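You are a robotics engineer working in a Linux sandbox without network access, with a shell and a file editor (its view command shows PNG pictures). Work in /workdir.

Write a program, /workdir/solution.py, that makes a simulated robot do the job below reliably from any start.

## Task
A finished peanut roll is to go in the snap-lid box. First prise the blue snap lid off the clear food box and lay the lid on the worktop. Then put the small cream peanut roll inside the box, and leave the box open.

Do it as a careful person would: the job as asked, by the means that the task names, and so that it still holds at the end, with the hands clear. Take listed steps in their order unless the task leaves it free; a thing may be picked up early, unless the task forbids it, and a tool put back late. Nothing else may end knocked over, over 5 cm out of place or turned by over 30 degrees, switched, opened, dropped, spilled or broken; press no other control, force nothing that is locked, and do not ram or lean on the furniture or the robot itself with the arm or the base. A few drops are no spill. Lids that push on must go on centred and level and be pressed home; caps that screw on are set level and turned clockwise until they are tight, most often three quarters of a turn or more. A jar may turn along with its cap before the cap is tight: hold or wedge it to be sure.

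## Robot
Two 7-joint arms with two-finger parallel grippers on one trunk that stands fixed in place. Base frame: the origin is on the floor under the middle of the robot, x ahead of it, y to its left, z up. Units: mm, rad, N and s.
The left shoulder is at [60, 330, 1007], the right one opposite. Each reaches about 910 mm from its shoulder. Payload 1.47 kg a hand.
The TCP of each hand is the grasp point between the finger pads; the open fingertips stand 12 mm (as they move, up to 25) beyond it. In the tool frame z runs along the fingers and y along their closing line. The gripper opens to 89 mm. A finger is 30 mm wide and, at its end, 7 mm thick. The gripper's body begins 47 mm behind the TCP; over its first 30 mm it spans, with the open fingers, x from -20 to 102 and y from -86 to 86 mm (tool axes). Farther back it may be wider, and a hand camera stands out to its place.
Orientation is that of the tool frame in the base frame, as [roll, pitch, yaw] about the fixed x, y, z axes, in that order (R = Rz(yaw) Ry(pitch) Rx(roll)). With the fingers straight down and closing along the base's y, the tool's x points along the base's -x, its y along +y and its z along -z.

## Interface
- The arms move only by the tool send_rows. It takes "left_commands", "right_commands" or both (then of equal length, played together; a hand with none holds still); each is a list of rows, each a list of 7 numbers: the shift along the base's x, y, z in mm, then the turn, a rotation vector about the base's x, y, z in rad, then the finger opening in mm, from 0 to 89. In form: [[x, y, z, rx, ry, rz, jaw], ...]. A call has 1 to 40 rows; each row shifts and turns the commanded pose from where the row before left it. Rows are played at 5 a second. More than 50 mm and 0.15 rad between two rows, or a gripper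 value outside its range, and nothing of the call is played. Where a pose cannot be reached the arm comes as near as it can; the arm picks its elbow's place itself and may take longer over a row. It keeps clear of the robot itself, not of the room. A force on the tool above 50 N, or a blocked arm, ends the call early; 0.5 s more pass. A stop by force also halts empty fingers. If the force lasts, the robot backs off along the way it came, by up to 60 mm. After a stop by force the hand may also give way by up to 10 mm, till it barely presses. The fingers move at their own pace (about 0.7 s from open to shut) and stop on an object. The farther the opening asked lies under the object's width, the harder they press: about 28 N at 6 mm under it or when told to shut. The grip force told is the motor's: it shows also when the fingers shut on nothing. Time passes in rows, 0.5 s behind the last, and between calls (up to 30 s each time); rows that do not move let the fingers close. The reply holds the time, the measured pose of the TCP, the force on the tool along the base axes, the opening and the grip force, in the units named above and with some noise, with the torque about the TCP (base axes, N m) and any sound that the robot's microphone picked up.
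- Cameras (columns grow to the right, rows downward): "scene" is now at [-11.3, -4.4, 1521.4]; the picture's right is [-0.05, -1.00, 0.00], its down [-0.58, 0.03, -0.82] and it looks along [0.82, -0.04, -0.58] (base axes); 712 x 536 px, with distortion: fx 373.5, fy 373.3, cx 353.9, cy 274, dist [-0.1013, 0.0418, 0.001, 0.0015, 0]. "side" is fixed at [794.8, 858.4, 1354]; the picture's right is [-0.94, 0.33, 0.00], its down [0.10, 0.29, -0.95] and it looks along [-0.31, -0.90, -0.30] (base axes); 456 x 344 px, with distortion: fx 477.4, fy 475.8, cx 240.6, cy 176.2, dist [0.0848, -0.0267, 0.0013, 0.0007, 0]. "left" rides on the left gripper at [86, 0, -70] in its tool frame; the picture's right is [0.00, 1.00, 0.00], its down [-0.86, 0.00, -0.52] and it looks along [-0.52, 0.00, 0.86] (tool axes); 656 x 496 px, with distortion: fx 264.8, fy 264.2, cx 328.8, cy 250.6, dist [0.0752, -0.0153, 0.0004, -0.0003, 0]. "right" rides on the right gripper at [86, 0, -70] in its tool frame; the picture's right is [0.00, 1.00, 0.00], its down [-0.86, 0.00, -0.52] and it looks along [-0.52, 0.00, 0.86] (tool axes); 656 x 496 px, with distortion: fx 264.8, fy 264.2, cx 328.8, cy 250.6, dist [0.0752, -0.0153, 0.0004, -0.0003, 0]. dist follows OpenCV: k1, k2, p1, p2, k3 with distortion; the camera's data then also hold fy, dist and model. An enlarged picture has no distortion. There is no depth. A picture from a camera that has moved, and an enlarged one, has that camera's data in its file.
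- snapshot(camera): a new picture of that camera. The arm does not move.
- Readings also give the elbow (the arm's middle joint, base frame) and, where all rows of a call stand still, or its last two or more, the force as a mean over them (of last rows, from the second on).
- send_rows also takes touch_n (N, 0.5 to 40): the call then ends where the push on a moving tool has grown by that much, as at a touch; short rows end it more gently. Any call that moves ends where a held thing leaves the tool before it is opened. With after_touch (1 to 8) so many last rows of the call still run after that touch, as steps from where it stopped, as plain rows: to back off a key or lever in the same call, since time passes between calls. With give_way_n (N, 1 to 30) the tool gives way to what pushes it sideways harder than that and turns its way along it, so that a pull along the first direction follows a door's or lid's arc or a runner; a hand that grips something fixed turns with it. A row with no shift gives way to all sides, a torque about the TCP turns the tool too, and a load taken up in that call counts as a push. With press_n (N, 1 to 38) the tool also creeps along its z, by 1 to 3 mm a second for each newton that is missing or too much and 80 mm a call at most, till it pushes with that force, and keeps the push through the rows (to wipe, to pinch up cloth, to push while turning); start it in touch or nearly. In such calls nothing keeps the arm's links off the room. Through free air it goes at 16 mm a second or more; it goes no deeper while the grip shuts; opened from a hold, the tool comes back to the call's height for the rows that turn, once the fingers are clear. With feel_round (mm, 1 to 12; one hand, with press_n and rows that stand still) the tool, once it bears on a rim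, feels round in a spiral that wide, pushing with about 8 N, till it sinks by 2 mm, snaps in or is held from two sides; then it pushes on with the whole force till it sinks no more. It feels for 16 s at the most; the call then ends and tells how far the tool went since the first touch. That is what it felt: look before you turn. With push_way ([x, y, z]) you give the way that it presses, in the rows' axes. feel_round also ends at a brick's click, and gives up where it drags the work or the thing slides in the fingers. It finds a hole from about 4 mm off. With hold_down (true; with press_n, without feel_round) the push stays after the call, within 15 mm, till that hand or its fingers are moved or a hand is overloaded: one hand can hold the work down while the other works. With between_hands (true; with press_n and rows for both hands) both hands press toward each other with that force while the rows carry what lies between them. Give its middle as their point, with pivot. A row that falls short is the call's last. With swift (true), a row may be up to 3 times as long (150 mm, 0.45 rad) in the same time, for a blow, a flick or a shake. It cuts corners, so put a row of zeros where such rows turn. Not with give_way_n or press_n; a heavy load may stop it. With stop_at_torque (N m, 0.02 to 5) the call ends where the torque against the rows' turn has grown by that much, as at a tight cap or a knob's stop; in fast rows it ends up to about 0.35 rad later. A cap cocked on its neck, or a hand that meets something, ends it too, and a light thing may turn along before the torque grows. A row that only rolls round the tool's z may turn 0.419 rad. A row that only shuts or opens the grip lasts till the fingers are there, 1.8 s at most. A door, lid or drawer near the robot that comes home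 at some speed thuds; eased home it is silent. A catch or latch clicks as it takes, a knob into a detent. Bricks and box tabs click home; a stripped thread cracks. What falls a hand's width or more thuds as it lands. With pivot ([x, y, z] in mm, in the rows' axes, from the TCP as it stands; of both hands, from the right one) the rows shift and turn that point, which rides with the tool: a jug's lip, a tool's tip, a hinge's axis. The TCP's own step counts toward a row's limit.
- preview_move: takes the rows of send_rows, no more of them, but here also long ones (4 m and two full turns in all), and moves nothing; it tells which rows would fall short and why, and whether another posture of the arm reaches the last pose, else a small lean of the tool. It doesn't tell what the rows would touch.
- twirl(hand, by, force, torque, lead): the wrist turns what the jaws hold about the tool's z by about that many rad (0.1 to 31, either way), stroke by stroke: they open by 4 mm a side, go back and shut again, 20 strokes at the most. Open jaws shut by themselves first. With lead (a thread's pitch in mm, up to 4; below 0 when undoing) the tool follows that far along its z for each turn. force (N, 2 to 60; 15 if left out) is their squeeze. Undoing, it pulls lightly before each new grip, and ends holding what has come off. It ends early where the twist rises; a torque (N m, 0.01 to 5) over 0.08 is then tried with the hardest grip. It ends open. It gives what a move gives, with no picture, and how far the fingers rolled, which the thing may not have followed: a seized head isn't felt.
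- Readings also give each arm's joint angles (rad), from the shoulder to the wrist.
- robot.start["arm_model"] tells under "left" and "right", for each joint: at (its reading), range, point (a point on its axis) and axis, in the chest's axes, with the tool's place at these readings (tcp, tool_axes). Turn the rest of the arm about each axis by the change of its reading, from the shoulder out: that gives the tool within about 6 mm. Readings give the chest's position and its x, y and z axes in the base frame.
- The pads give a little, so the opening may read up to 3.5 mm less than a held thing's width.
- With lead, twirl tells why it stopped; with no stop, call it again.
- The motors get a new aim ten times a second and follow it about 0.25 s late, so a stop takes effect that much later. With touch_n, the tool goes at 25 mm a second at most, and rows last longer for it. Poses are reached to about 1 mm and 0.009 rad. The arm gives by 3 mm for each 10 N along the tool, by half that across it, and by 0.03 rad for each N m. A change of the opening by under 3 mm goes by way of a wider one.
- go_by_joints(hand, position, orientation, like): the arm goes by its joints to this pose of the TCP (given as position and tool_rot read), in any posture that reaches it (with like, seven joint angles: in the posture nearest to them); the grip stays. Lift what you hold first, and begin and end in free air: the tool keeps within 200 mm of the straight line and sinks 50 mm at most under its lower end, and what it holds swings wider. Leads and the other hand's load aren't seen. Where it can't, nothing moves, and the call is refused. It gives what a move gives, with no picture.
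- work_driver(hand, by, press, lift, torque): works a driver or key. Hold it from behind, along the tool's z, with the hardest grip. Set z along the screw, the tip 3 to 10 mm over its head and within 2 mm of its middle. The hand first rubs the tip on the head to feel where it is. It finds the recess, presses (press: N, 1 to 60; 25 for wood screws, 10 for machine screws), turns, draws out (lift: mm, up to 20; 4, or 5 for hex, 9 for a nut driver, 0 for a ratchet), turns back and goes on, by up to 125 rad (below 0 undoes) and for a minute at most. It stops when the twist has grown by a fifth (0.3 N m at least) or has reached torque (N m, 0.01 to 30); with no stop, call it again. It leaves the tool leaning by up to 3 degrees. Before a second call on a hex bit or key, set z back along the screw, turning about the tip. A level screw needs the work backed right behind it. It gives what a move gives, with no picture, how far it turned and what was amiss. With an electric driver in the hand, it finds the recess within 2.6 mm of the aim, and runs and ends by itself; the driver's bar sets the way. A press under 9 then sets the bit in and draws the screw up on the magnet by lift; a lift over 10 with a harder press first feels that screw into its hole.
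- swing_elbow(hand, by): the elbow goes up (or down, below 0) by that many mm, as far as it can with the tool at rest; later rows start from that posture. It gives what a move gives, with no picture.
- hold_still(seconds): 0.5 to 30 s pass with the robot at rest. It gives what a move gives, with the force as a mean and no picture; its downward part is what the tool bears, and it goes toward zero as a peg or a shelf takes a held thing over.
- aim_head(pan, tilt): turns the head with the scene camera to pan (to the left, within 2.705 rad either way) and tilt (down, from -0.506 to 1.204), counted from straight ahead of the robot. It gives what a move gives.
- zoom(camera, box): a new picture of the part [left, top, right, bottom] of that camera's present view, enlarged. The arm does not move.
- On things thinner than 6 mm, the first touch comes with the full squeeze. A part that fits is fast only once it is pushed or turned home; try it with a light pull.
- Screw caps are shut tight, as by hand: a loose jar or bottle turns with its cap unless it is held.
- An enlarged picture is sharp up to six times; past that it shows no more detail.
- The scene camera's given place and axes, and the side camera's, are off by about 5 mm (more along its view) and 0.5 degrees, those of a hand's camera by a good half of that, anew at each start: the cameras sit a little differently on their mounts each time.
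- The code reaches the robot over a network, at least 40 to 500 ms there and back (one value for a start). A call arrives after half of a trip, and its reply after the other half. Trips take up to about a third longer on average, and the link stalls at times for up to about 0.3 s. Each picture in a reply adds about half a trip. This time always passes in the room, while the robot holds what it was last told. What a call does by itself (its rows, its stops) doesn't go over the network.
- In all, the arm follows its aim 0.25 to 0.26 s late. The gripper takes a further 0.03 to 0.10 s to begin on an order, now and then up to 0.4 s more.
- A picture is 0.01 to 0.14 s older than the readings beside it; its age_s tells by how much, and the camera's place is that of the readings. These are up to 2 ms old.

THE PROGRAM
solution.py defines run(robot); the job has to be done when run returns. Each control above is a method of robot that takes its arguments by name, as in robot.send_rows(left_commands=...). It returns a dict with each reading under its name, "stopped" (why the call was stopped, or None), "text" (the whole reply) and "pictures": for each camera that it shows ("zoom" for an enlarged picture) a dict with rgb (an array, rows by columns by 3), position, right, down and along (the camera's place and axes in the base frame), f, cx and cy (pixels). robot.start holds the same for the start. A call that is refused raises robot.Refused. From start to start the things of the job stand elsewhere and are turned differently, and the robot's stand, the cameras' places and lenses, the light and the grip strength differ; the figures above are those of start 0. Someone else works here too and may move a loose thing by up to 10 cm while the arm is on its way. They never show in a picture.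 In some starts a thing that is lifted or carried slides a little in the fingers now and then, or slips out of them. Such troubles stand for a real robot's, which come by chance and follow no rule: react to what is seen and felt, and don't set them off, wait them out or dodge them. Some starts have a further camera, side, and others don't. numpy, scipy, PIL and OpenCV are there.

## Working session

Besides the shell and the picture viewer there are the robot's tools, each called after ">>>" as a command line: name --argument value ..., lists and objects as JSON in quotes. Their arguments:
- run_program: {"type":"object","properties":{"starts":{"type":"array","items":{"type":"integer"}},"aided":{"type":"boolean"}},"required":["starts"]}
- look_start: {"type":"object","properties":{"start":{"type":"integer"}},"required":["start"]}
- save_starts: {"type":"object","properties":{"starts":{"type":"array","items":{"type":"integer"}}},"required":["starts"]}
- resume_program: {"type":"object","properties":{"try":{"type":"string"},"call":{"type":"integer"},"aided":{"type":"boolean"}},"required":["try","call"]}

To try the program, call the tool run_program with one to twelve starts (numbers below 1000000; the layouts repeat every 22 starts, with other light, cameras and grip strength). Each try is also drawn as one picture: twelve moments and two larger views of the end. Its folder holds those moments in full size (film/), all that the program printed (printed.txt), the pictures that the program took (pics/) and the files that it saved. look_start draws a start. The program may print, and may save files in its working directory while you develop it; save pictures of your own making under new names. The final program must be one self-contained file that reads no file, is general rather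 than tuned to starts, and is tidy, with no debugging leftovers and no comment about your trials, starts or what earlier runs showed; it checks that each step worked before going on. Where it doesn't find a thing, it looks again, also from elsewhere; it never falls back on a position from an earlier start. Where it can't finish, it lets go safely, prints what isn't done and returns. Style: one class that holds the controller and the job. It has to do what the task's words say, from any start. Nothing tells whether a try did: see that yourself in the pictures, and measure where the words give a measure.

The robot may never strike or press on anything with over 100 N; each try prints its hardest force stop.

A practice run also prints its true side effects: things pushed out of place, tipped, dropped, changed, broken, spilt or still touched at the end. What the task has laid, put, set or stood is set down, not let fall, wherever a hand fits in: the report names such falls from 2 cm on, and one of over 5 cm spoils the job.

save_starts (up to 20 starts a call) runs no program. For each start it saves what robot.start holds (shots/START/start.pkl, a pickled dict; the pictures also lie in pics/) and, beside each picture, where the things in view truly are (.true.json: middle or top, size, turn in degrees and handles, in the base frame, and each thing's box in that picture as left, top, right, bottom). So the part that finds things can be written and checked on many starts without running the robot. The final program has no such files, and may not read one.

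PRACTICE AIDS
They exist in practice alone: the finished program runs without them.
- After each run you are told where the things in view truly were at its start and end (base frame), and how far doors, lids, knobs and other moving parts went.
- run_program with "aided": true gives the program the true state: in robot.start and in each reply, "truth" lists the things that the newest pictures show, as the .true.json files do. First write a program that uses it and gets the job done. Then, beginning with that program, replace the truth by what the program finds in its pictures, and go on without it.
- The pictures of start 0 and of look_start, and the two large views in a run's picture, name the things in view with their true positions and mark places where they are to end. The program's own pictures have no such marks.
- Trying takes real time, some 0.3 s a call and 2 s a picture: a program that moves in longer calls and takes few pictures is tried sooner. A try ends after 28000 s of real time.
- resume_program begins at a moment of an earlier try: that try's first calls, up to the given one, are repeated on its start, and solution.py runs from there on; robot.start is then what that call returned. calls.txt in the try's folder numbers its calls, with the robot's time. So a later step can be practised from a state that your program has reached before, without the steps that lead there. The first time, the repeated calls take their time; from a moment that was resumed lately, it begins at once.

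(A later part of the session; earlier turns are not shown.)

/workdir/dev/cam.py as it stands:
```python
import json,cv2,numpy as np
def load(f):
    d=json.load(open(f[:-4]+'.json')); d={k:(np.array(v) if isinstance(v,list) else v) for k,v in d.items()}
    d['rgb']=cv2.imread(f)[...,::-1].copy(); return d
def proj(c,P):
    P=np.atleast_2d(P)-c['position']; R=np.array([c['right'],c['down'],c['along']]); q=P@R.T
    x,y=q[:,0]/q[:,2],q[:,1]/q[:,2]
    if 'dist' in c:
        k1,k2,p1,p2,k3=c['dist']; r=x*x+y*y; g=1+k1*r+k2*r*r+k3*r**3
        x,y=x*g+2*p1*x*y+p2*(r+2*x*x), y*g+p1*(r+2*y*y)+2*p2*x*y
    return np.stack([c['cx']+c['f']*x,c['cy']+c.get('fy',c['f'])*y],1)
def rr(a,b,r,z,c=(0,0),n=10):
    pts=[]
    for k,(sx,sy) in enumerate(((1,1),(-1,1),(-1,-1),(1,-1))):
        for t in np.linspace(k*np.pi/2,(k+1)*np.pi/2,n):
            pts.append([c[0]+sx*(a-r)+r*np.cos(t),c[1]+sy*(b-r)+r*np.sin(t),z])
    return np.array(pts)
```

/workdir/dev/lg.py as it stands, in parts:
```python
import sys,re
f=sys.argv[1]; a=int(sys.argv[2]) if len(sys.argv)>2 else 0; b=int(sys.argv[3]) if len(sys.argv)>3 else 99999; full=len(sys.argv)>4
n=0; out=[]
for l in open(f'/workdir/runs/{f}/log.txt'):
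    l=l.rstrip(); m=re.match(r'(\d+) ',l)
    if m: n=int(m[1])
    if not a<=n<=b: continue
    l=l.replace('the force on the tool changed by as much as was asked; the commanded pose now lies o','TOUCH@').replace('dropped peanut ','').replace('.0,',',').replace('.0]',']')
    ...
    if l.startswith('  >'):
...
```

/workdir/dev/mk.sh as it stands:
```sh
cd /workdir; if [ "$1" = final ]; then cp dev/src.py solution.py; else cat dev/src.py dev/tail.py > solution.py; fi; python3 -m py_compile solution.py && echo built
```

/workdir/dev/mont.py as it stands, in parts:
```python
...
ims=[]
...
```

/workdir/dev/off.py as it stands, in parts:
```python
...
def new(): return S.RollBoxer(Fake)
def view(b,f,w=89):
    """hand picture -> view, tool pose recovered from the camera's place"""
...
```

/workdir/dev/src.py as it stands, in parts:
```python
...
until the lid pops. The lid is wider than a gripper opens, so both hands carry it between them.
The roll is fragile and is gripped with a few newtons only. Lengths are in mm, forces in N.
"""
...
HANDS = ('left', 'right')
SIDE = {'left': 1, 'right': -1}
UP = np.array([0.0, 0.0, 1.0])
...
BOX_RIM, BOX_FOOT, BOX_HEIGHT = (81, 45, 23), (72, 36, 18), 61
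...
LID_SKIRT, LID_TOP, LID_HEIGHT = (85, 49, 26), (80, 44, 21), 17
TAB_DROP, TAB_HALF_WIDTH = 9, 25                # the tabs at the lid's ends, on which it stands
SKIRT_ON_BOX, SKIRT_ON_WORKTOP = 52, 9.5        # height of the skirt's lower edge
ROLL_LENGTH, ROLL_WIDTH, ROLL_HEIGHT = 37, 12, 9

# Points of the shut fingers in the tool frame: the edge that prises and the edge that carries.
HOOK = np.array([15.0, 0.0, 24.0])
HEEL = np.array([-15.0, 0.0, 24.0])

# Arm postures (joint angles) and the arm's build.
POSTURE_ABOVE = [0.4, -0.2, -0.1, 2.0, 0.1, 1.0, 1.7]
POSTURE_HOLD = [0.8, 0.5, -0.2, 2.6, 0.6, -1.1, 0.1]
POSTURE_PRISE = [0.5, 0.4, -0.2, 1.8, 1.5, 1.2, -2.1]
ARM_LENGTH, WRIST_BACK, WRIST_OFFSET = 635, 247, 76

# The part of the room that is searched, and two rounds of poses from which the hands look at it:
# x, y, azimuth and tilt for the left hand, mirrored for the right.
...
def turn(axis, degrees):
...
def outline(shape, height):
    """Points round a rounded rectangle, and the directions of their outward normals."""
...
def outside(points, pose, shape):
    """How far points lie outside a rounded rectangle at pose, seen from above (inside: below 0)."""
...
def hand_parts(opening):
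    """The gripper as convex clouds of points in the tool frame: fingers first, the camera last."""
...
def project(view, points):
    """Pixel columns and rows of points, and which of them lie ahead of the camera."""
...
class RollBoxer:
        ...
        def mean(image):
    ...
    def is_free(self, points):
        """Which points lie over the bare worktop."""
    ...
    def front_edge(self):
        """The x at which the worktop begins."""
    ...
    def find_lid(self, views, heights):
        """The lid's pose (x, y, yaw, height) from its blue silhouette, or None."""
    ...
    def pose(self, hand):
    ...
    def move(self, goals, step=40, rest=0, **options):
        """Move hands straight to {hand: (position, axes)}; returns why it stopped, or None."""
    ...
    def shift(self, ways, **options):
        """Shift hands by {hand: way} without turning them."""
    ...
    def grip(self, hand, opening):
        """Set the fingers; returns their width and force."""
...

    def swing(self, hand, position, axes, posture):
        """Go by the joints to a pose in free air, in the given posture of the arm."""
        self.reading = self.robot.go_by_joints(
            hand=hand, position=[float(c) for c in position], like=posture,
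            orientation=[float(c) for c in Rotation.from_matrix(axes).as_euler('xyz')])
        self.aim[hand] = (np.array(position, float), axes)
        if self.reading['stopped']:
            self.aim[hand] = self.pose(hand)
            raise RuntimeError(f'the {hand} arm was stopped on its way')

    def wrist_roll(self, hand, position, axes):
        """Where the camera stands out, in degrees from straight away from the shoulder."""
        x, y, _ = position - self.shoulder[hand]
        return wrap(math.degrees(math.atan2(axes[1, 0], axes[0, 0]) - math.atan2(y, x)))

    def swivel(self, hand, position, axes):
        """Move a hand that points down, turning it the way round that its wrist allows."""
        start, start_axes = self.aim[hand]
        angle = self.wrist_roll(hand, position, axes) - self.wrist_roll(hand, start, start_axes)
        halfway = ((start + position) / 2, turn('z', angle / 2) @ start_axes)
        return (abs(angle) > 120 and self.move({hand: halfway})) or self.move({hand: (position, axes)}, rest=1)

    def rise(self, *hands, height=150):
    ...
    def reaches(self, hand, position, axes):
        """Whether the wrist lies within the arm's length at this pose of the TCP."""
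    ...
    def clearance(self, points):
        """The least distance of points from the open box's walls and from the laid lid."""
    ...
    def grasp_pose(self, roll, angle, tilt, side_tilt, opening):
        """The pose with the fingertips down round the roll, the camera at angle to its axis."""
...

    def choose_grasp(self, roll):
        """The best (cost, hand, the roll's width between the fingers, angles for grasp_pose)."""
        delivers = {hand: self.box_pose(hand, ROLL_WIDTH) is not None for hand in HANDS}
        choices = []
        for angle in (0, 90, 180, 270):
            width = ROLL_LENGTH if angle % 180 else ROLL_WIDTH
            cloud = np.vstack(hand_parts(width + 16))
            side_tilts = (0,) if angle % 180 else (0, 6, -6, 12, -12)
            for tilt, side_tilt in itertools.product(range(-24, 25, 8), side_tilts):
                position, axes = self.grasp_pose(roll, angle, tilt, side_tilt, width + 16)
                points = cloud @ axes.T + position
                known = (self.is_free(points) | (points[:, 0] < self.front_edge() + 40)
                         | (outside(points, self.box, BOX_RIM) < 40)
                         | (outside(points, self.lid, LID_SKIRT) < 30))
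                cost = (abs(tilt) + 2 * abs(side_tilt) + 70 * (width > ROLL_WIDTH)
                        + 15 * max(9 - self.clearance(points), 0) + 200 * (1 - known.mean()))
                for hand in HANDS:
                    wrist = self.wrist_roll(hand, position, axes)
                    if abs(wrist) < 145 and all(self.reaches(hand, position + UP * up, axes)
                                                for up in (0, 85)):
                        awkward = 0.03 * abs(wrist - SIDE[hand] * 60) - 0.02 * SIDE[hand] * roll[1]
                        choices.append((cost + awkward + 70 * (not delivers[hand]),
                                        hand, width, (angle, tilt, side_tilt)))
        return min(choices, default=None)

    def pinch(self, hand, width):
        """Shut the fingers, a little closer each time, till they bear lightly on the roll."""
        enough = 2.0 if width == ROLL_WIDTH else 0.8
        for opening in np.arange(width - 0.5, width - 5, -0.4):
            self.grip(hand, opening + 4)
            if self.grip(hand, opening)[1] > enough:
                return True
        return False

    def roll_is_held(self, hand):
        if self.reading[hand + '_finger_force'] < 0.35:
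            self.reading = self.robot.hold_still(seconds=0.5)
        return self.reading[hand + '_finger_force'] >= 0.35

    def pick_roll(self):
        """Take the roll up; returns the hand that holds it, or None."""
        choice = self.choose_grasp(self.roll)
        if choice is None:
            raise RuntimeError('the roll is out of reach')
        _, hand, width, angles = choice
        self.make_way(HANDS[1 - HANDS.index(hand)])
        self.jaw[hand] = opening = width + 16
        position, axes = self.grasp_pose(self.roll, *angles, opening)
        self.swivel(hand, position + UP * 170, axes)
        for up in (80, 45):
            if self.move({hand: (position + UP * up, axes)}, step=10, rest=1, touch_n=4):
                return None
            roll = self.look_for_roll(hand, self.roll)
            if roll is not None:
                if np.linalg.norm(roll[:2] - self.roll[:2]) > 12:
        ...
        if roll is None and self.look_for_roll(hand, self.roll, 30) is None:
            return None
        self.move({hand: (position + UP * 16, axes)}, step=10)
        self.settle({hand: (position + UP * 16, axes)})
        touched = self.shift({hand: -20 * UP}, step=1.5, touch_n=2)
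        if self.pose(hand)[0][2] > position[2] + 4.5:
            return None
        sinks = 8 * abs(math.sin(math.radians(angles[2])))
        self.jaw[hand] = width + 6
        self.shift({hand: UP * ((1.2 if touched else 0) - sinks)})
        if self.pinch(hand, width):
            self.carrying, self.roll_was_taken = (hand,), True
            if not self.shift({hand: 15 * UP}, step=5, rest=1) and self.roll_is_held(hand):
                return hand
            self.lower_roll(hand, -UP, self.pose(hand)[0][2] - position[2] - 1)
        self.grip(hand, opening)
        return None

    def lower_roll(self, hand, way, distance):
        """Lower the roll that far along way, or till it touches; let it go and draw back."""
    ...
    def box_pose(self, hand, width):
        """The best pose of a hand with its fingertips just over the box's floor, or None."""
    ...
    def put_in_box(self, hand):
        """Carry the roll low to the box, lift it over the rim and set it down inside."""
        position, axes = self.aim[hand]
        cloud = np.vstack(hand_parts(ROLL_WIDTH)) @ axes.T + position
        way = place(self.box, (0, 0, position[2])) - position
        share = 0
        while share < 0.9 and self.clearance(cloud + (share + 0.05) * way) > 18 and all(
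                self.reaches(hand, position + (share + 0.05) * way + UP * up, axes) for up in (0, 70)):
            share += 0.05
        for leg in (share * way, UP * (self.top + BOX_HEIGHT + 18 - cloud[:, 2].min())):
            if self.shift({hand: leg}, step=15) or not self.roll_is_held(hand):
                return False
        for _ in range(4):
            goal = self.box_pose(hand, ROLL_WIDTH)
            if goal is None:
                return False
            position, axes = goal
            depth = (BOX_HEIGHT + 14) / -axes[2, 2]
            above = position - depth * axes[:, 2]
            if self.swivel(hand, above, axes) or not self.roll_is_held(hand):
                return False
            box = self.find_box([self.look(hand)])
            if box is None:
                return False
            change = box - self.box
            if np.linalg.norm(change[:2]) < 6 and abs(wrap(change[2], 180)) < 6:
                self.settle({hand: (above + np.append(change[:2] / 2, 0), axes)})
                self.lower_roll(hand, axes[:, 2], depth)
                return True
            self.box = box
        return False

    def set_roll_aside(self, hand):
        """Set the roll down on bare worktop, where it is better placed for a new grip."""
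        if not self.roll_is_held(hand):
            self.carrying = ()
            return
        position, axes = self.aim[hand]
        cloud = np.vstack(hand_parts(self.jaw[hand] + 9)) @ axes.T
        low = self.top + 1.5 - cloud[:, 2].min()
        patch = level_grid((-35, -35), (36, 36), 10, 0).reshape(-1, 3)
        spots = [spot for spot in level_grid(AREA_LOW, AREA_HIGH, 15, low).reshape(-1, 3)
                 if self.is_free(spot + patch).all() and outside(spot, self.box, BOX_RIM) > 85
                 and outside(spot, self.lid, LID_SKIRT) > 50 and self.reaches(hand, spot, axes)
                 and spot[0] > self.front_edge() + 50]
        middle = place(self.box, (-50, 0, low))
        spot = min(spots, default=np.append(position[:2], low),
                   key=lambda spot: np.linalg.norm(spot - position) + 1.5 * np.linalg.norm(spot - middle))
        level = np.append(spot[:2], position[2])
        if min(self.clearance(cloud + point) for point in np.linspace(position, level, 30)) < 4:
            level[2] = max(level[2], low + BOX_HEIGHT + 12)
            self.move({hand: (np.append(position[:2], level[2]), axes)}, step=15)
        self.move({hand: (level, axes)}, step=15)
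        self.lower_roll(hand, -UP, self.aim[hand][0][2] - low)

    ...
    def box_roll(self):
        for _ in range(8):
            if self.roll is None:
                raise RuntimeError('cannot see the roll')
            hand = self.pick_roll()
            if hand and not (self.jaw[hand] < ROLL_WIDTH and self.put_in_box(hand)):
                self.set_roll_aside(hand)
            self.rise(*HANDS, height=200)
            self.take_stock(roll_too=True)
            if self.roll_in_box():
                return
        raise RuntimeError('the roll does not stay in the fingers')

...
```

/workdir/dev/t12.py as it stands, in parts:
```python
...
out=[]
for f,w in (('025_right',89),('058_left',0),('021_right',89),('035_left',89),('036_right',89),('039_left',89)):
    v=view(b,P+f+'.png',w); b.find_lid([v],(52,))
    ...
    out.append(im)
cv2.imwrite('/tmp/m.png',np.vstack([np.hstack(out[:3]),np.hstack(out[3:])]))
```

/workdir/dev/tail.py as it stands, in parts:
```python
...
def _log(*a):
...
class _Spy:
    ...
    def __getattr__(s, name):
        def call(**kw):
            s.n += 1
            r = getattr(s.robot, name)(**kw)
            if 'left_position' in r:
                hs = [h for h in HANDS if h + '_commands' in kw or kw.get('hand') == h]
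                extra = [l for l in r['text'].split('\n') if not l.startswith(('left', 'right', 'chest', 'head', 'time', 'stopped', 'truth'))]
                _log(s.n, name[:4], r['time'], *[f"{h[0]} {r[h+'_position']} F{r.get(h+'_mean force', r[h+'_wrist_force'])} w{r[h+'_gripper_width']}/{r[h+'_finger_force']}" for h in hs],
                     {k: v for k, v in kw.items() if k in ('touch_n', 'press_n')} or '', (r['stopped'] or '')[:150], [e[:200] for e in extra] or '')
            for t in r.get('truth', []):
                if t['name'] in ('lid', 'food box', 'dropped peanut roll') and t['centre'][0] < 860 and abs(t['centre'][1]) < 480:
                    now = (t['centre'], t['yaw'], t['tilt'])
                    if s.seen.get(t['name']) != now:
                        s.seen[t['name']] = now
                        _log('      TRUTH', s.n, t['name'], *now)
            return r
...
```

```bash
cd /workdir && python3 - <<'E'
s=open('dev/src.py').read()
def rep(a,b,n=1):
    global s
    assert s.count(a)>=1,a
    s=s.replace(a,b)
def between(a,b,new):
    global s
    i=s.index(a); j=s.index(b,i); s=s[:i]+new+s[j:]
rep("""ROLL_LENGTH, ROLL_WIDTH, ROLL_HEIGHT = 37, 12, 9
""","""ROLL_LENGTH, ROLL_WIDTH, ROLL_HEIGHT = 37, 12, 9
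ROLL_SLANT = 22.5                               # from one of the roll's slanting ends to the other

# Ways to grip the roll: the angle of the finger pads to its axis, and how unwelcome that is.
# Pads that meet it askew turn it till they lie on its sides or on its slanting ends.
GRIPS = ((0, 0), (47, 35), (135, 45), (72, 60), (90, 90))
# Openings that are asked in turn, each with the grip force that shows a hold there.
FAINT, FIRM = 0.35, 1.7
PINCHES = ([(opening, FIRM) for opening in (34, 32, 30, 28, 26, 24)]
           + [(opening, FAINT) for opening in (21.4, 20.7, 20)]
           + [(opening, FIRM) for opening in (18, 16, 13.5)]
           + [(opening, FAINT) for opening in (10.6, 10.1, 9.4, 8.7, 8)])
""")
rep("The roll is fragile and is gripped with a few newtons only.","The roll is fragile and is gripped with about one newton.")
between("    def swing(self","    def wrist_roll",'''    def swing(self, hand, position, axes, posture):
        """Go by the joints to a pose in free air (or just above it), in the given posture."""
        for goal in (np.array(position, float) + UP * up for up in (0, 15, 30, 45)):
            try:
                self.reading = self.robot.go_by_joints(
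                    hand=hand, position=goal.tolist(), like=posture,
                    orientation=Rotation.from_matrix(axes).as_euler('xyz').tolist())
            except self.robot.Refused:
                continue
            self.aim[hand] = self.pose(hand) if self.reading['stopped'] else (goal, axes)
            if not self.reading['stopped']:
                return
        raise RuntimeError(f'the {hand} arm finds no way')

''')
between("    def choose_grasp(self","    def pick_roll",'''    def choose_grasp(self, roll):
        """The best (cost, hand, the roll's span between the fingers, angles for grasp_pose)."""
        delivers = {hand: self.box_pose(hand, ROLL_WIDTH) is not None for hand in HANDS}
        choices = []
        for (angle, dislike), flip in itertools.product(GRIPS, (0, 180)):
            span = math.hypot(*(turn('z', angle)[1, :2] * (ROLL_LENGTH, ROLL_WIDTH)))
            cloud = np.vstack(hand_parts(span + 16))
            side_tilts = (0,) if angle else (0, 6, -6, 12, -12)
            for tilt, side_tilt in itertools.product(range(-24, 25, 8), side_tilts):
                angles = angle + flip, tilt, side_tilt
                position, axes = self.grasp_pose(roll, *angles, span + 16)
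                points = cloud @ axes.T + position
                known = (self.is_free(points) | (points[:, 0] < self.front_edge() + 40)
                         | (outside(points, self.box, BOX_RIM) < 40)
                         | (outside(points, self.lid, LID_SKIRT) < 30))
                cost = (dislike + abs(tilt) + 2 * abs(side_tilt)
                        + 15 * max(9 - self.clearance(points), 0) + 200 * (1 - known.mean()))
                for hand in HANDS:
                    wrist = self.wrist_roll(hand, position, axes)
                    if abs(wrist) < 145 and all(self.reaches(hand, position + UP * up, axes)
                                                for up in (0, 85)):
                        awkward = 0.03 * abs(wrist - SIDE[hand] * 60) - 0.02 * SIDE[hand] * roll[1]
                        choices.append((cost + awkward + 70 * (not delivers[hand]), hand, span, angles))
        return min(choices, default=None)

    def feels(self, hand, force=FAINT):
        """Whether the fingers bear on something with that force; a faint one shows only at times."""
        for _ in range(5 if force == FAINT else 0):
            if self.reading[hand + '_finger_force'] < force:
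                self.reading = self.robot.hold_still(seconds=0.5)
        return self.reading[hand + '_finger_force'] >= force

    def pinch(self, hand, span):
        """Shut the fingers, a little closer each time, till they bear lightly on the roll."""
        for opening, force in PINCHES:
            for _ in range(3 if opening < span else 0):
                self.grip(hand, opening + 4)
                self.grip(hand, opening)
                halted = self.reading['stopped']
                if self.feels(hand, force):
                    return True
                if not halted:
                    break
        return False

    def carry_roll(self, hand, position, axes=None):
        """Move the hand that holds the roll; returns whether it got there and still holds it."""
        for _ in range(3):
            stopped = self.swivel(hand, position, self.aim[hand][1] if axes is None else axes, step=15)
            if not self.feels(hand):
                return False
            if not stopped:
                return True
        return False

''')
rep("""        _, hand, width, angles = choice
""","""        _, hand, span, angles = choice
""")
rep("self.jaw[hand] = opening = width + 16","self.jaw[hand] = opening = span + 16")
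rep("""        self.jaw[hand] = width + 6
        self.shift({hand: UP * ((1.2 if touched else 0) - sinks)})
        if self.pinch(hand, width):
            self.carrying, self.roll_was_taken = (hand,), True
            if not self.shift({hand: 15 * UP}, step=5, rest=1) and self.roll_is_held(hand):
                return hand
            self.lower_roll(hand, -UP, self.pose(hand)[0][2] - position[2] - 1)
""","""        self.jaw[hand] = span + 6
        self.shift({hand: UP * ((1.2 if touched else 0) - sinks)})
        if self.pinch(hand, span):
            self.carrying, self.roll_was_taken = (hand,), True
            low = self.aim[hand][0]
            if self.carry_roll(hand, low + 15 * UP):
                return hand
            self.lower_roll(hand, -UP, self.aim[hand][0][2] - low[2])
""")
rep('''    def swivel(self, hand, position, axes):''','''    def swivel(self, hand, position, axes, step=40):''')
rep("""        return (abs(angle) > 120 and self.move({hand: halfway})) or self.move({hand: (position, axes)}, rest=1)
""","""        return (abs(angle) > 120 and self.move({hand: halfway}, step)
                or self.move({hand: (position, axes)}, step, rest=1))
""")
rep("cloud = np.vstack(hand_parts(ROLL_WIDTH)) @ axes.T + position","cloud = np.vstack(hand_parts(self.jaw[hand])) @ axes.T + position")
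rep("""            if self.shift({hand: leg}, step=15) or not self.roll_is_held(hand):
""","""            if not self.carry_roll(hand, self.aim[hand][0] + leg):
""")
rep("goal = self.box_pose(hand, ROLL_WIDTH)\n","goal = self.box_pose(hand, self.jaw[hand])\n")
rep("if self.swivel(hand, above, axes) or not self.roll_is_held(hand):","if not self.carry_roll(hand, above, axes):")
rep("self.lower_roll(hand, axes[:, 2], depth)","self.lower_roll(hand, axes[:, 2], depth + 3)")
rep("""        if not self.roll_is_held(hand):
            self.carrying = ()
            return
""","")
rep("self.jaw[hand] < ROLL_WIDTH and self.put_in_box","self.jaw[hand] < ROLL_SLANT and self.put_in_box")
open('dev/src.py','w').write(s)
t=open('dev/tail.py').read()
t=t.replace("            r = getattr(s.robot, name)(**kw)\n","            try:\n                r = getattr(s.robot, name)(**kw)\n            except s.Refused as e:\n                s.n -= 1\n                _log('  REFUSED', name, kw if name == 'go_by_joints' else '', e)\n                raise\n")
t=t.replace("and t['centre'][0] < 860","and t['centre'][0] < 850")
open('dev/tail.py','w').write(t)
E
grep -n roll_is_held dev/src.py; sh dev/mk.sh
```

```text
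built
```

>>> run_program --starts '[10,11,13,16,17,15,19,7]' --aided true

```text
start 10: the program ran to its end; ended at 447 s after 300 calls; force stops 0; side effects: none; picture: runs/022_start10/film.png
truly, at the start (base frame, mm): food box middle [600.0, -110.0, 900.0], turned 0.0 degrees; frying cupboard worktop top [758.0, -280.0, 870.0], turned -90.0 degrees; dropped peanut roll middle [480.0, 167.0, 875.0], turned 81.0 degrees; lid middle [600.0, -110.0, 929.0], turned 0.0 degrees; kitchen scale tare button middle [512.0, 445.0, 929.0], slid to -0.0 (shut 0.0, open 2.0)
truly, at the end (base frame, mm): food box middle [598.0, -111.0, 900.0], turned 0.0 degrees; frying cupboard worktop top [758.0, -280.0, 870.0], turned -90.0 degrees; dropped peanut roll middle [612.0, -111.0, 879.0], turned 91.0 degrees; kitchen scale tare button middle [512.0, 445.0, 929.0], slid to -0.0 (shut 0.0, open 2.0); kitchen scale middle [598.0, 500.0, 919.0], turned -90.0 degrees; lid middle [640.0, 119.0, 888.0], turned 1.0 degrees
truly, parts that move: kitchen scale tare button slides from 0 (shut) to 2 (open) mm: -0 at the start, -0 to -0 on the way, -0 at the end; left frying cupboard door turns from 0 (shut) to 108 (open) degrees: 0 at the start, 0 to 0 on the way, 0 at the end; deep fryer heat dial turns from 270 (shut) to 0 (open) degrees: 270 at the start, 270 to 270 on the way, 270 at the end
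Done: the lid lies on the worktop and the roll is in the open box.

start 11: the program ran to its end; ended at 243 s after 135 calls; force stops 0; side effects: none; picture: runs/022_start11/film.png
truly, at the start (base frame, mm): food box middle [600.0, -53.0, 900.0], turned 0.0 degrees; frying cupboard worktop top [758.0, -330.0, 870.0], turned -90.0 degrees; dropped peanut roll middle [547.0, -154.0, 875.0], turned -90.0 degrees; lid middle [600.0, -53.0, 929.0], turned 0.0 degrees; kitchen scale tare button middle [512.0, 395.0, 929.0], slid to -0.0 (shut 0.0, open 2.0)
truly, at the end (base frame, mm): food box middle [602.0, -52.0, 900.0], turned 0.0 degrees; frying cupboard worktop top [758.0, -330.0, 870.0], turned -90.0 degrees; dropped peanut roll middle [602.0, -53.0, 879.0], turned -90.0 degrees; kitchen scale tare button middle [512.0, 395.0, 929.0], slid to -0.0 (shut 0.0, open 2.0); kitchen scale middle [598.0, 450.0, 919.0], turned -90.0 degrees; lid middle [600.0, -293.0, 888.0], turned -1.0 degrees
truly, parts that move: kitchen scale tare button slides from 0 (shut) to 2 (open) mm: -0 at the start, -0 to -0 on the way, -0 at the end; left frying cupboard door turns from 0 (shut) to 108 (open) degrees: 0 at the start, 0 to 0 on the way, 0 at the end; deep fryer heat dial turns from 270 (shut) to 0 (open) degrees: 270 at the start, 270 to 270 on the way, 270 at the end
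Done: the lid lies on the worktop and the roll is in the open box.

start 13: the program ran to its end; ended at 214 s after 122 calls; force stops 0; side effects: none; picture: runs/022_start13/film.png
truly, at the start (base frame, mm): food box middle [600.0, -193.0, 900.0], turned 0.0 degrees; frying cupboard worktop top [758.0, -330.0, 870.0], turned -90.0 degrees; dropped peanut roll middle [671.0, -101.0, 875.0], turned 113.0 degrees; lid middle [600.0, -193.0, 929.0], turned 0.0 degrees
truly, at the end (base frame, mm): food box middle [605.0, -195.0, 900.0], turned -1.0 degrees; frying cupboard worktop top [758.0, -330.0, 870.0], turned -90.0 degrees; dropped peanut roll middle [604.0, -195.0, 879.0], turned 90.0 degrees; kitchen scale tare button middle [512.0, 395.0, 929.0], slid to -0.0 (shut 0.0, open 2.0); kitchen scale middle [598.0, 450.0, 919.0], turned -90.0 degrees; lid middle [604.0, 35.0, 888.0], turned 0.0 degrees; colander middle [850.0, -350.0, 932.0], turned 0.0 degrees; mint green bowl middle [598.0, 710.0, 944.0], turned 0.0 degrees
truly, parts that move: kitchen scale tare button slides from 0 (shut) to 2 (open) mm: -0 at the start, -0 to -0 on the way, -0 at the end; left frying cupboard door turns from 0 (shut) to 108 (open) degrees: 0 at the start, 0 to 0 on the way, 0 at the end
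Done: the lid lies on the worktop and the roll is in the open box.

start 16: the program ran to its end; ended at 265 s after 188 calls; force stops 0; side effects: none; picture: runs/022_start16/film.png
truly, at the start (base frame, mm): food box middle [556.0, -50.0, 900.0], turned 0.0 degrees; frying cupboard worktop top [758.0, -280.0, 870.0], turned -90.0 degrees; dropped peanut roll middle [726.0, 104.0, 875.0], turned -169.0 degrees; lid middle [556.0, -50.0, 929.0], turned 0.0 degrees
truly, at the end (base frame, mm): food box middle [557.0, -50.0, 900.0], turned 0.0 degrees; frying cupboard worktop top [758.0, -280.0, 870.0], turned -90.0 degrees; dropped peanut roll middle [556.0, -39.0, 879.0], turned 93.0 degrees; kitchen scale tare button middle [512.0, 445.0, 929.0], slid to -0.0 (shut 0.0, open 2.0); kitchen scale middle [598.0, 500.0, 919.0], turned -90.0 degrees; lid middle [572.0, -280.0, 888.0], turned 0.0 degrees
truly, parts that move: kitchen scale tare button slides from 0 (shut) to 2 (open) mm: -0 at the start, -0 to -0 on the way, -0 at the end; left frying cupboard door turns from 0 (shut) to 108 (open) degrees: 0 at the start, 0 to 0 on the way, 0 at the end; deep fryer heat dial turns from 270 (shut) to 0 (open) degrees: 270 at the start, 270 to 270 on the way, 270 at the end
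Done: the lid lies on the worktop and the roll is in the open box.

start 17: the program ran to its end; ended at 262 s after 181 calls; force stops 0; side effects: none; picture: runs/022_start17/film.png
truly, at the start (base frame, mm): food box middle [527.0, -50.0, 900.0], turned 0.0 degrees; frying cupboard worktop top [758.0, -280.0, 870.0], turned -90.0 degrees; dropped peanut roll middle [507.0, 35.0, 875.0], turned -179.0 degrees; lid middle [527.0, -50.0, 929.0], turned 0.0 degrees; kitchen scale tare button middle [512.0, 445.0, 929.0], slid to -0.0 (shut 0.0, open 2.0)
truly, at the end (base frame, mm): food box middle [528.0, -49.0, 900.0], turned 0.0 degrees; frying cupboard worktop top [758.0, -280.0, 870.0], turned -90.0 degrees; dropped peanut roll middle [528.0, -50.0, 879.0], turned -90.0 degrees; kitchen scale tare button middle [512.0, 445.0, 929.0], slid to -0.0 (shut 0.0, open 2.0); kitchen scale middle [598.0, 500.0, 919.0], turned -90.0 degrees; lid middle [575.0, -280.0, 888.0], turned -1.0 degrees
truly, parts that move: kitchen scale tare button slides from 0 (shut) to 2 (open) mm: -0 at the start, -0 to -0 on the way, -0 at the end; left frying cupboard door turns from 0 (shut) to 108 (open) degrees: 0 at the start, 0 to 0 on the way, 0 at the end
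Done: the lid lies on the worktop and the roll is in the open box.

start 15: the program ran to its end; ended at 229 s after 135 calls; force stops 0; side effects: none; picture: runs/022_start15/film.png
truly, at the start (base frame, mm): food box middle [600.0, -143.0, 900.0], turned 0.0 degrees; frying cupboard worktop top [758.0, -330.0, 870.0], turned -90.0 degrees; dropped peanut roll middle [563.0, -244.0, 875.0], turned 144.0 degrees; lid middle [600.0, -143.0, 929.0], turned 0.0 degrees
truly, at the end (base frame, mm): food box middle [599.0, -143.0, 900.0], turned 0.0 degrees; frying cupboard worktop top [758.0, -330.0, 870.0], turned -90.0 degrees; dropped peanut roll middle [594.0, -144.0, 879.0], turned 90.0 degrees; kitchen scale tare button middle [512.0, 395.0, 929.0], slid to -0.0 (shut 0.0, open 2.0); kitchen scale middle [598.0, 450.0, 919.0], turned -90.0 degrees; lid middle [603.0, 67.0, 888.0], turned 1.0 degrees; colander middle [850.0, -350.0, 932.0], turned 0.0 degrees; mint green bowl middle [598.0, 710.0, 944.0], turned 0.0 degrees
truly, parts that move: kitchen scale tare button slides from 0 (shut) to 2 (open) mm: -0 at the start, -0 to -0 on the way, -0 at the end; left frying cupboard door turns from 0 (shut) to 108 (open) degrees: 0 at the start, 0 to 0 on the way, 0 at the end
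Done: the lid lies on the worktop and the roll is in the open box.

start 19: the program ran to its end; ended at 269 s after 168 calls; force stops 0; side effects: none; picture: runs/022_start19/film.png
truly, at the start (base frame, mm): food box middle [650.0, -183.0, 900.0], turned 0.0 degrees; frying cupboard worktop top [808.0, -280.0, 870.0], turned -90.0 degrees; dropped peanut roll middle [695.0, 90.0, 875.0], turned 88.0 degrees; lid middle [650.0, -183.0, 929.0], turned 0.0 degrees
truly, at the end (base frame, mm): food box middle [655.0, -185.0, 900.0], turned 1.0 degrees; frying cupboard worktop top [808.0, -280.0, 870.0], turned -90.0 degrees; dropped peanut roll middle [653.0, -185.0, 879.0], turned 91.0 degrees; kitchen scale tare button middle [562.0, 445.0, 929.0], slid to -0.0 (shut 0.0, open 2.0); lid middle [636.0, 215.0, 888.0], turned 2.0 degrees; kitchen scale middle [648.0, 500.0, 919.0], turned -90.0 degrees; colander middle [900.0, -300.0, 932.0], turned 0.0 degrees
truly, parts that move: kitchen scale tare button slides from 0 (shut) to 2 (open) mm: -0 at the start, -0 to -0 on the way, -0 at the end; left frying cupboard door turns from 0 (shut) to 108 (open) degrees: 0 at the start, 0 to 0 on the way, 0 at the end; deep fryer heat dial turns from 270 (shut) to 0 (open) degrees: 270 at the start, 270 to 270 on the way, 270 at the end; top sink unit drawer slides from 0 (shut) to 475 (open) mm: 0 at the start, 0 to 0 on the way, 0 at the end
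Done: the lid lies on the worktop and the roll is in the open box.

start 7: the program ran to its end; ended at 135 s after 84 calls; force stops 0; side effects: none; picture: runs/022_start7/film.png
truly, at the start (base frame, mm): food box middle [594.0, 0.0, 900.0], turned 0.0 degrees; frying cupboard worktop top [808.0, -230.0, 870.0], turned -90.0 degrees; dropped peanut roll middle [594.0, 327.0, 875.0], turned 104.0 degrees; lid middle [594.0, 0.0, 929.0], turned 0.0 degrees; kitchen scale tare button middle [562.0, 495.0, 929.0], slid to -0.0 (shut 0.0, open 2.0)
truly, at the end (base frame, mm): food box middle [594.0, 0.0, 900.0], turned 0.0 degrees; frying cupboard worktop top [808.0, -230.0, 870.0], turned -90.0 degrees; dropped peanut roll middle [594.0, 327.0, 875.0], turned 104.0 degrees; kitchen scale tare button middle [562.0, 495.0, 929.0], slid to -0.0 (shut 0.0, open 2.0); lid middle [594.0, 0.0, 929.0], turned 0.0 degrees; kitchen scale middle [648.0, 550.0, 919.0], turned -90.0 degrees
truly, parts that move: kitchen scale tare button slides from 0 (shut) to 2 (open) mm: -0 at the start, -0 to -0 on the way, -0 at the end; deep fryer heat dial turns from 270 (shut) to 0 (open) degrees: 270 at the start, 270 to 270 on the way, 270 at the end; left frying cupboard door turns from 0 (shut) to 108 (open) degrees: 0 at the start, 0 to 0 on the way, 0 at the end
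Not done: prise the lid off, lay the lid on the worktop, put the roll in the box (the lid does not come loose).
```

```bash
cd /workdir && python3 dev/lg.py 022_start7 | cut -c1-200 | head -30;  python3 dev/lg.py 022_start7 13 22 1 | cut -c1-200; echo =====; python3 dev/lg.py 022_start10 | grep -v "> measure_roll" | cut -c1-170
```

```text
    T 1 food box [594, 0, 900] 0.0 0
    T 1 roll [594, 327, 875] 104.0 6
    T 1 lid [594, 0, 929] 0.0 0
< calibrate None
top 871.4557338476361 {'left': [0.2034, 0.5502, -2.9508, -0.0018, -0.0046, -0.0054], 'right': [1.4037, -1.5699, -1.8304, 0.0001, 0.0057, -0.0055]}
< find_lid [594.8, 0, 0, 53]
edge 520
  > hold_box
< find_lid [594.4, 0, 0.5, 52]
< find_lid None
< hold_box False
< find_lid [594.8, -0, 0, 53]
edge 518
  > hold_box
< find_lid [593.9, -0.2, 0.5, 52]
< find_lid None
< hold_box False
< find_lid [595.2, -0.1, 0, 53]
edge 520
  > hold_box
< find_lid [594.3, -0.1, 0, 52]
< find_lid None
< hold_box False
< find_lid [595.1, -0, 0, 53]
edge 518
  > hold_box
< find_lid [594.3, 0.1, 0.5, 52]
< find_lid None
< hold_box False
  > let_go
13 send 27.2 l [469.1, 291.1, 1159.4] F[0.8, 0.3, -0.6] w88.9/0.0 r [470.1, -288.3, 1159.5] F[-0.1, 0.7, -0.2] w88.5/0.0
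  > hold_box
14 go_b 31.4 r [427.8, -0.1, 1024.5] F[-0.1, 0.3, -0.2] w88.5/0.1
15 send 32.5 r [461.8, -0.4, 972.5] F[-0.7, -0.2, 0] w88.5/0.1
< find_lid [594.4, 0, 0.5, 52]
17 send 36.7 r [472.5, -0.8, 894] F[0, 0.6, -1.1] w88.5/0.1 {t4}
18 send 37.6 r [472.5, -0.7, 894] F[0.06, 0.01, 0] w88.5/0.0
< find_lid None
< hold_box False
20 send 39.4 r [472.4, -0.8, 893.9] F[-0.1, 0.23, -0.09] w88.5/0.0
21 send 41.0 r [404.4, -0.6, 904.1] F[0.4, -0.1, -0.2] w88.5/0.1
22 send 42.1 r [403.5, -2.7, 1022.1] F[-0.8, 0, -0.1] w88.5/0.1
=====
    T 1 food box [600, -110, 900] 0.0 0
    T 1 roll [480, 167, 875] 81.0 6
    T 1 lid [600, -110, 929] 0.0 0
< calibrate None
top 871.7083905078132 {'left': [-2.298, -0.6334, -2.9509, -0.0005, 0.0035, -0.0032], 'right': [-0.378, 0.7749, 2.135, 0.0035, 0.0034, 0.0049]}
< find_lid [599.8, -109.9, 0, 52]
edge 460
  > hold_box
< find_lid [600, -111.7, 0, 52]
< find_lid [600.4, -111.3, 0, 52]
    T 23 food box [601, -111, 900] 1.0 0
    T 23 lid [601, -111, 929] 1.0 0
< hold_box True
  > prise
< find_lid [600.3, -110.8, 0, 52]
    T 39 food box [601, -111, 901] 1.0 0
    T 39 lid [601, -111, 930] 1.0 0
41 send 74.7 l [580.7, -41.6, 918.4] F[-0.3, 0.5, 0.3] w0.0/19.6   ['heard: pop']
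    T 41 food box [601, -111, 900] 1.0 0
    T 41 lid [601, -111, 932] 1.0 2
    T 42 lid [601, -111, 931] 0.0 0
< prise True
< find_lid [601, -111.5, 0, 53]
edge 460
< pale_spots [[478, 167, 876.2], [605, -44, 876.2], [891, -450, 876.2], [866, -433, 876.2], [819, -473, 876.2], [503, -57, 876.2]]
< measure_roll None
< measure_roll None
< measure_roll None
< measure_roll None
< measure_roll None
< measure_roll None
< find_roll None
< find_lid [600.7, -111.4, 0.5, 53]
edge 464
< pale_spots [[478, 167, 876.2], [549, -144, 876.2], [636, -143, 876.2], [598, -143, 876.2], [606, -44, 876.2], [696, 32, 876.2]]
< measure_roll [479.6, 164.5, 82]
< find_roll [479.6, 164.5, 82]
  > carry_lid
< find_lid None
< carry_lid None
< find_lid [601, -111.4, 0.5, 53]
edge 460
< pale_spots [[478, 168, 876.2], [605, -44, 876.2], [891, -448, 876.2], [503, -58, 876.2], [819, -473, 876.2], [695, 32, 876.2]]
< measure_roll None
< measure_roll None
< measure_roll None
< measure_roll None
< measure_roll None
< measure_roll None
< find_roll None
< find_lid [600.4, -111.6, 0.5, 53]
edge 464
< pale_spots [[478, 167, 876.2], [608, -143, 876.2], [547, -144, 876.2], [638, -143, 876.2], [606, -44, 876.2], [577, -143, 876.2]]
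< measure_roll [479.8, 164.7, 83]
< find_roll [479.8, 164.7, 83]
  > carry_lid
< find_lid None
< carry_lid None
< find_lid [601.2, -111.3, 0, 53]
edge 460
< pale_spots [[479, 169, 876.2], [605, -44, 876.2], [820, -473, 876.2], [891, -450, 876.2], [503, -57, 876.2], [695, 31, 876.2]]
< measure_roll None
< measure_roll None
< measure_roll None
< measure_roll None
< measure_roll None
< measure_roll None
< find_roll None
< find_lid [600.7, -111.1, 0, 53]
edge 472
< pale_spots [[810, -274, 876.2], [478, 168, 876.2], [606, -44, 876.2], [780, -295, 876.2], [696, 33, 876.2], [550, -147, 876.2]]
< measure_roll None
< measure_roll [479.6, 164.3, 83]
< find_roll [479.6, 164.3, 83]
  > carry_lid
< find_lid [600.7, -111.2, 0.5, 53]
< lid_spot [638.7, 119.2, 0.5, 9.5]
    T 208 food box [602, -111, 900] 0.0 0
    T 208 lid [601, -111, 931] 1.0 0
    T 209 food box [603, -111, 900] 0.0 0
    T 209 lid [603, -111, 931] 0.0 0
    T 210 food box [602, -111, 900] 0.0 0
    T 210 lid [603, -111, 952] 0.0 1
    T 211 lid [602, -2, 952] 0.0 1
    T 212 lid [640, 118, 952] 1.0 0
    T 213 lid [640, 119, 897] 1.0 0
    T 214 lid [640, 119, 889] 1.0 0
    T 215 lid [640, 119, 888] 1.0 0
< carry_lid None
< find_lid [639.5, 117, 1, 11.5]
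edge 460
< find_box [601.7, -111.7, 0.5]
< pale_spots [[478, 167, 876.2], [888, -446, 876.2], [503, -58, 876.2], [480, 241, 876.2], [695, 31, 876.2], [863, -429, 876.2]]
< measure_roll None
< measure_roll None
< measure_roll None
< measure_roll None
< measure_roll None
< measure_roll None
< find_roll None
< find_lid [639.2, 117.1, 1, 11.5]
edge 464
< find_box [601.7, -111.7, 0.5]
< pale_spots [[478, 167, 876.2], [504, -58, 876.2], [695, 30, 876.2], [600, 246, 876.2], [533, 13, 876.2], [879, 82, 876.2]]
< measure_roll [479.8, 164.5, 83]
< find_roll [479.8, 164.5, 83]
  > pick_roll
< choose_grasp (np.float64(-1.955460065265898), 'left', 12, (0, 0, 0))
< measure_roll [480, 165.5, 84]
< measure_roll [479.7, 165.8, 83]
  > pinch
    T 276 roll [479, 167, 875] 83.0 7
< pinch True
    T 277 roll [480, 168, 890] 83.0 7
< pick_roll left
  > put_in_box
    T 278 roll [511, 96, 891] 83.0 7
    T 279 roll [509, 100, 955] 83.0 7
    T 280 roll [597, -110, 961] 91.0 19
    T 281 roll [598, -110, 961] 91.0 19
< find_box [601.7, -113.7, 1]
    T 282 roll [597, -111, 959] 91.0 19
    T 283 roll [613, -111, 891] 91.0 19
    T 284 roll [615, -111, 880] 91.0 19
    T 285 food box [599, -111, 900] 0.0 0
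    T 285 roll [612, -111, 879] 91.0 6
    T 286 food box [598, -111, 900] 0.0 0
< put_in_box True
< find_lid [639.7, 117.4, 1, 11.5]
edge 460
< find_box [597.7, -111.7, 0]
< pale_spots [[877, -440, 876.2], [612, -111, 876.2], [504, -58, 876.2], [819, -473, 876.2], [695, 31, 876.2], [479, 242, 876.2]]
< measure_roll [611.6, -111.1, -88]
< find_roll [611.6, -111.1, -88]
```

```bash
cd /workdir/dev && cat > t14.py <<'E'
from off import *
from src import *
import re,ast
def setup(run):
    b=new(); l=[x for x in open(f'/workdir/runs/{run}/log.txt') if x.startswith('   top')][0]
    b.top=float(l.split()[1]); b.mount={k:np.array(v) for k,v in ast.literal_eval(l[l.index('{'):]).items()}
    return b
def overlay(v,pose,top):
    im=v['rgb'].copy(); im[...,1]=im[...,1]*0.6+v['blue']*100; im*= (0.4+0.6*v['clear'])[...,None]
    im=np.ascontiguousarray(im.clip(0,255).astype(np.uint8)[...,::-1])
    skirt = outline(LID_SKIRT, 0); skirt[0][np.abs(skirt[0][:, 1]) < TAB_HALF_WIDTH, 2] = -TAB_DROP
    for r in (skirt, outline(LID_SKIRT, 11), outline(LID_TOP, LID_HEIGHT)):
        u,vv,_=project(v,r[0]@turn('z',pose[2]).T+[pose[0],pose[1],top+pose[3]])
        for a,c in zip(u,vv): cv2.circle(im,(int(a),int(c)),1,(0,0,255),-1)
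    return im
if __name__=='__main__':
  out=[]
  for run,fs,w,h in (('022_start7',['025_right'],89,52),('022_start10',sys.argv[1:3],0,53)):
    b=setup(run); f0=b.fit; last=[]
    def fit(*a):
        r=f0(*a); print('   fit',np.round(a[3]),r[0].round(1),round(r[1],2)); last.append(r[0]); return r
    b.fit=fit
    vs=[view(b,f'/workdir/runs/{run}/pics/{f}.png',w) for f in fs]
    print(b.find_lid(vs,(h,)))
    out+=[overlay(v,last[0],b.top) for v in vs]
  cv2.imwrite('/tmp/m.png',np.hstack(out))
E
ls ../runs/022_start7/pics | head -30 | tr '\n' ' '; ls ../runs/022_start10/pics | grep png | sed -n 30,60p | tr '\n' ' '
```

```text
000_left.json 000_left.png 000_right.json 000_right.png 000_scene.json 000_scene.png 000_side.json 000_side.png 007_left.json 007_left.png 008_right.json 008_right.png 010_left.json 010_left.png 011_right.json 011_right.png 014_left.json 014_left.png 015_right.json 015_right.png 021_right.json 021_right.png 025_right.json 025_right.png 032_left.json 032_left.png 033_right.json 033_right.png 035_left.json 035_left.png 099_right.png 100_zoom.png 102_left.png 103_right.png 106_left.png 107_right.png 109_left.png 110_right.png 114_left.png 115_zoom.png 119_left.png 120_right.png 123_left.png 124_right.png 127_left.png 128_right.png 130_left.png 131_right.png 135_left.png 136_zoom.png 139_right.png 140_zoom.png 144_right.png 145_zoom.png 148_right.png 149_zoom.png 153_right.png 154_zoom.png 157_left.png 158_zoom.png 161_left.png 
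```

```bash
cd /workdir/dev && python3 t14.py 119_left 120_right
```

```text
   fit [594.   0.] [594.4   1.2   1.5  52. ] 0.52
None
   fit [ 546. -106.] [ 6.01e+02 -1.11e+02  5.00e-01  5.30e+01] 0.63
   fit [ 661. -104.] [ 636.9 -151.9  -89.5   53. ] 0.3
[ 6.00972934e+02 -1.11038462e+02  5.00000000e-01  5.30000000e+01]
```

View /tmp/m.png

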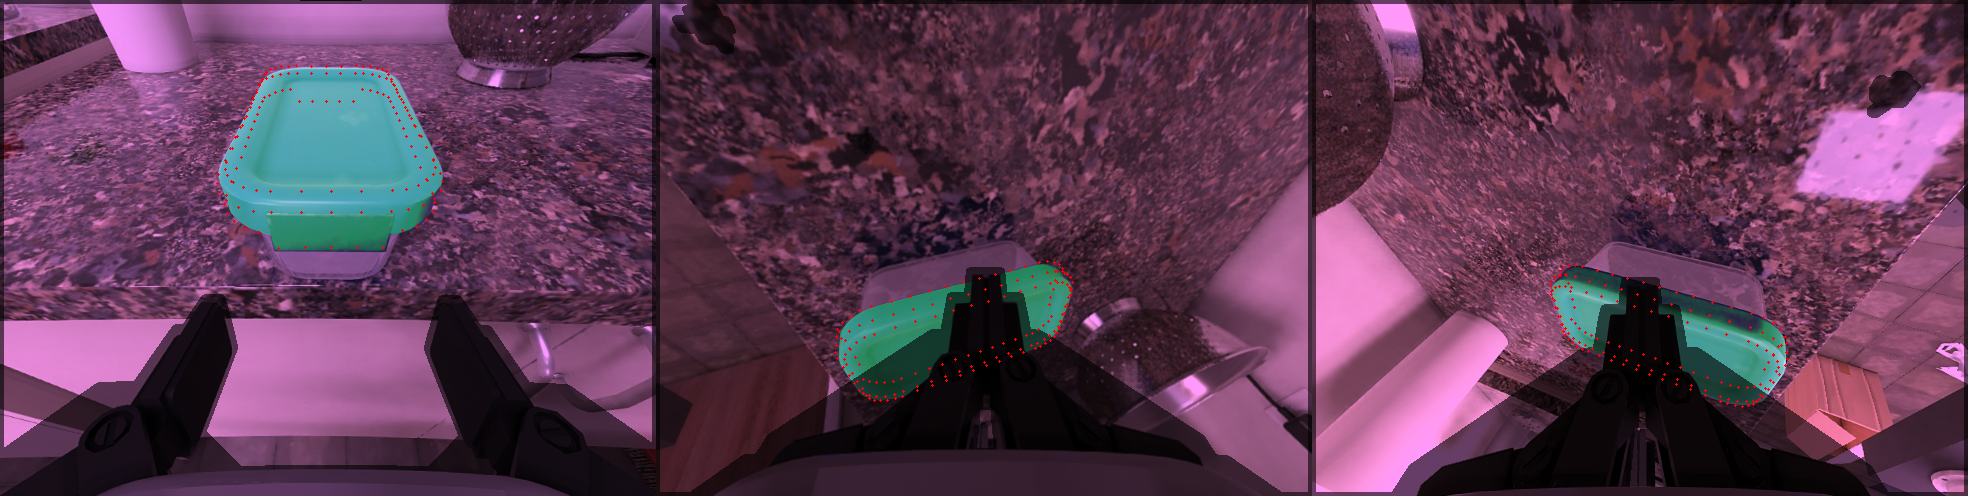

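```bash
cd /workdir/runs/022_start10 && ls measure_roll_* | head -8 | tr '\n' ' '; cd pics; python3 ../../../dev/mont.py /tmp/m.png 3 500 $(ls *zoom.png | sed -n '1p;7p;2p')
```

```text
measure_roll_061.pkl measure_roll_065.pkl measure_roll_069.pkl measure_roll_073.pkl measure_roll_077.pkl measure_roll_081.pkl measure_roll_094.pkl measure_roll_112.pkl 
```

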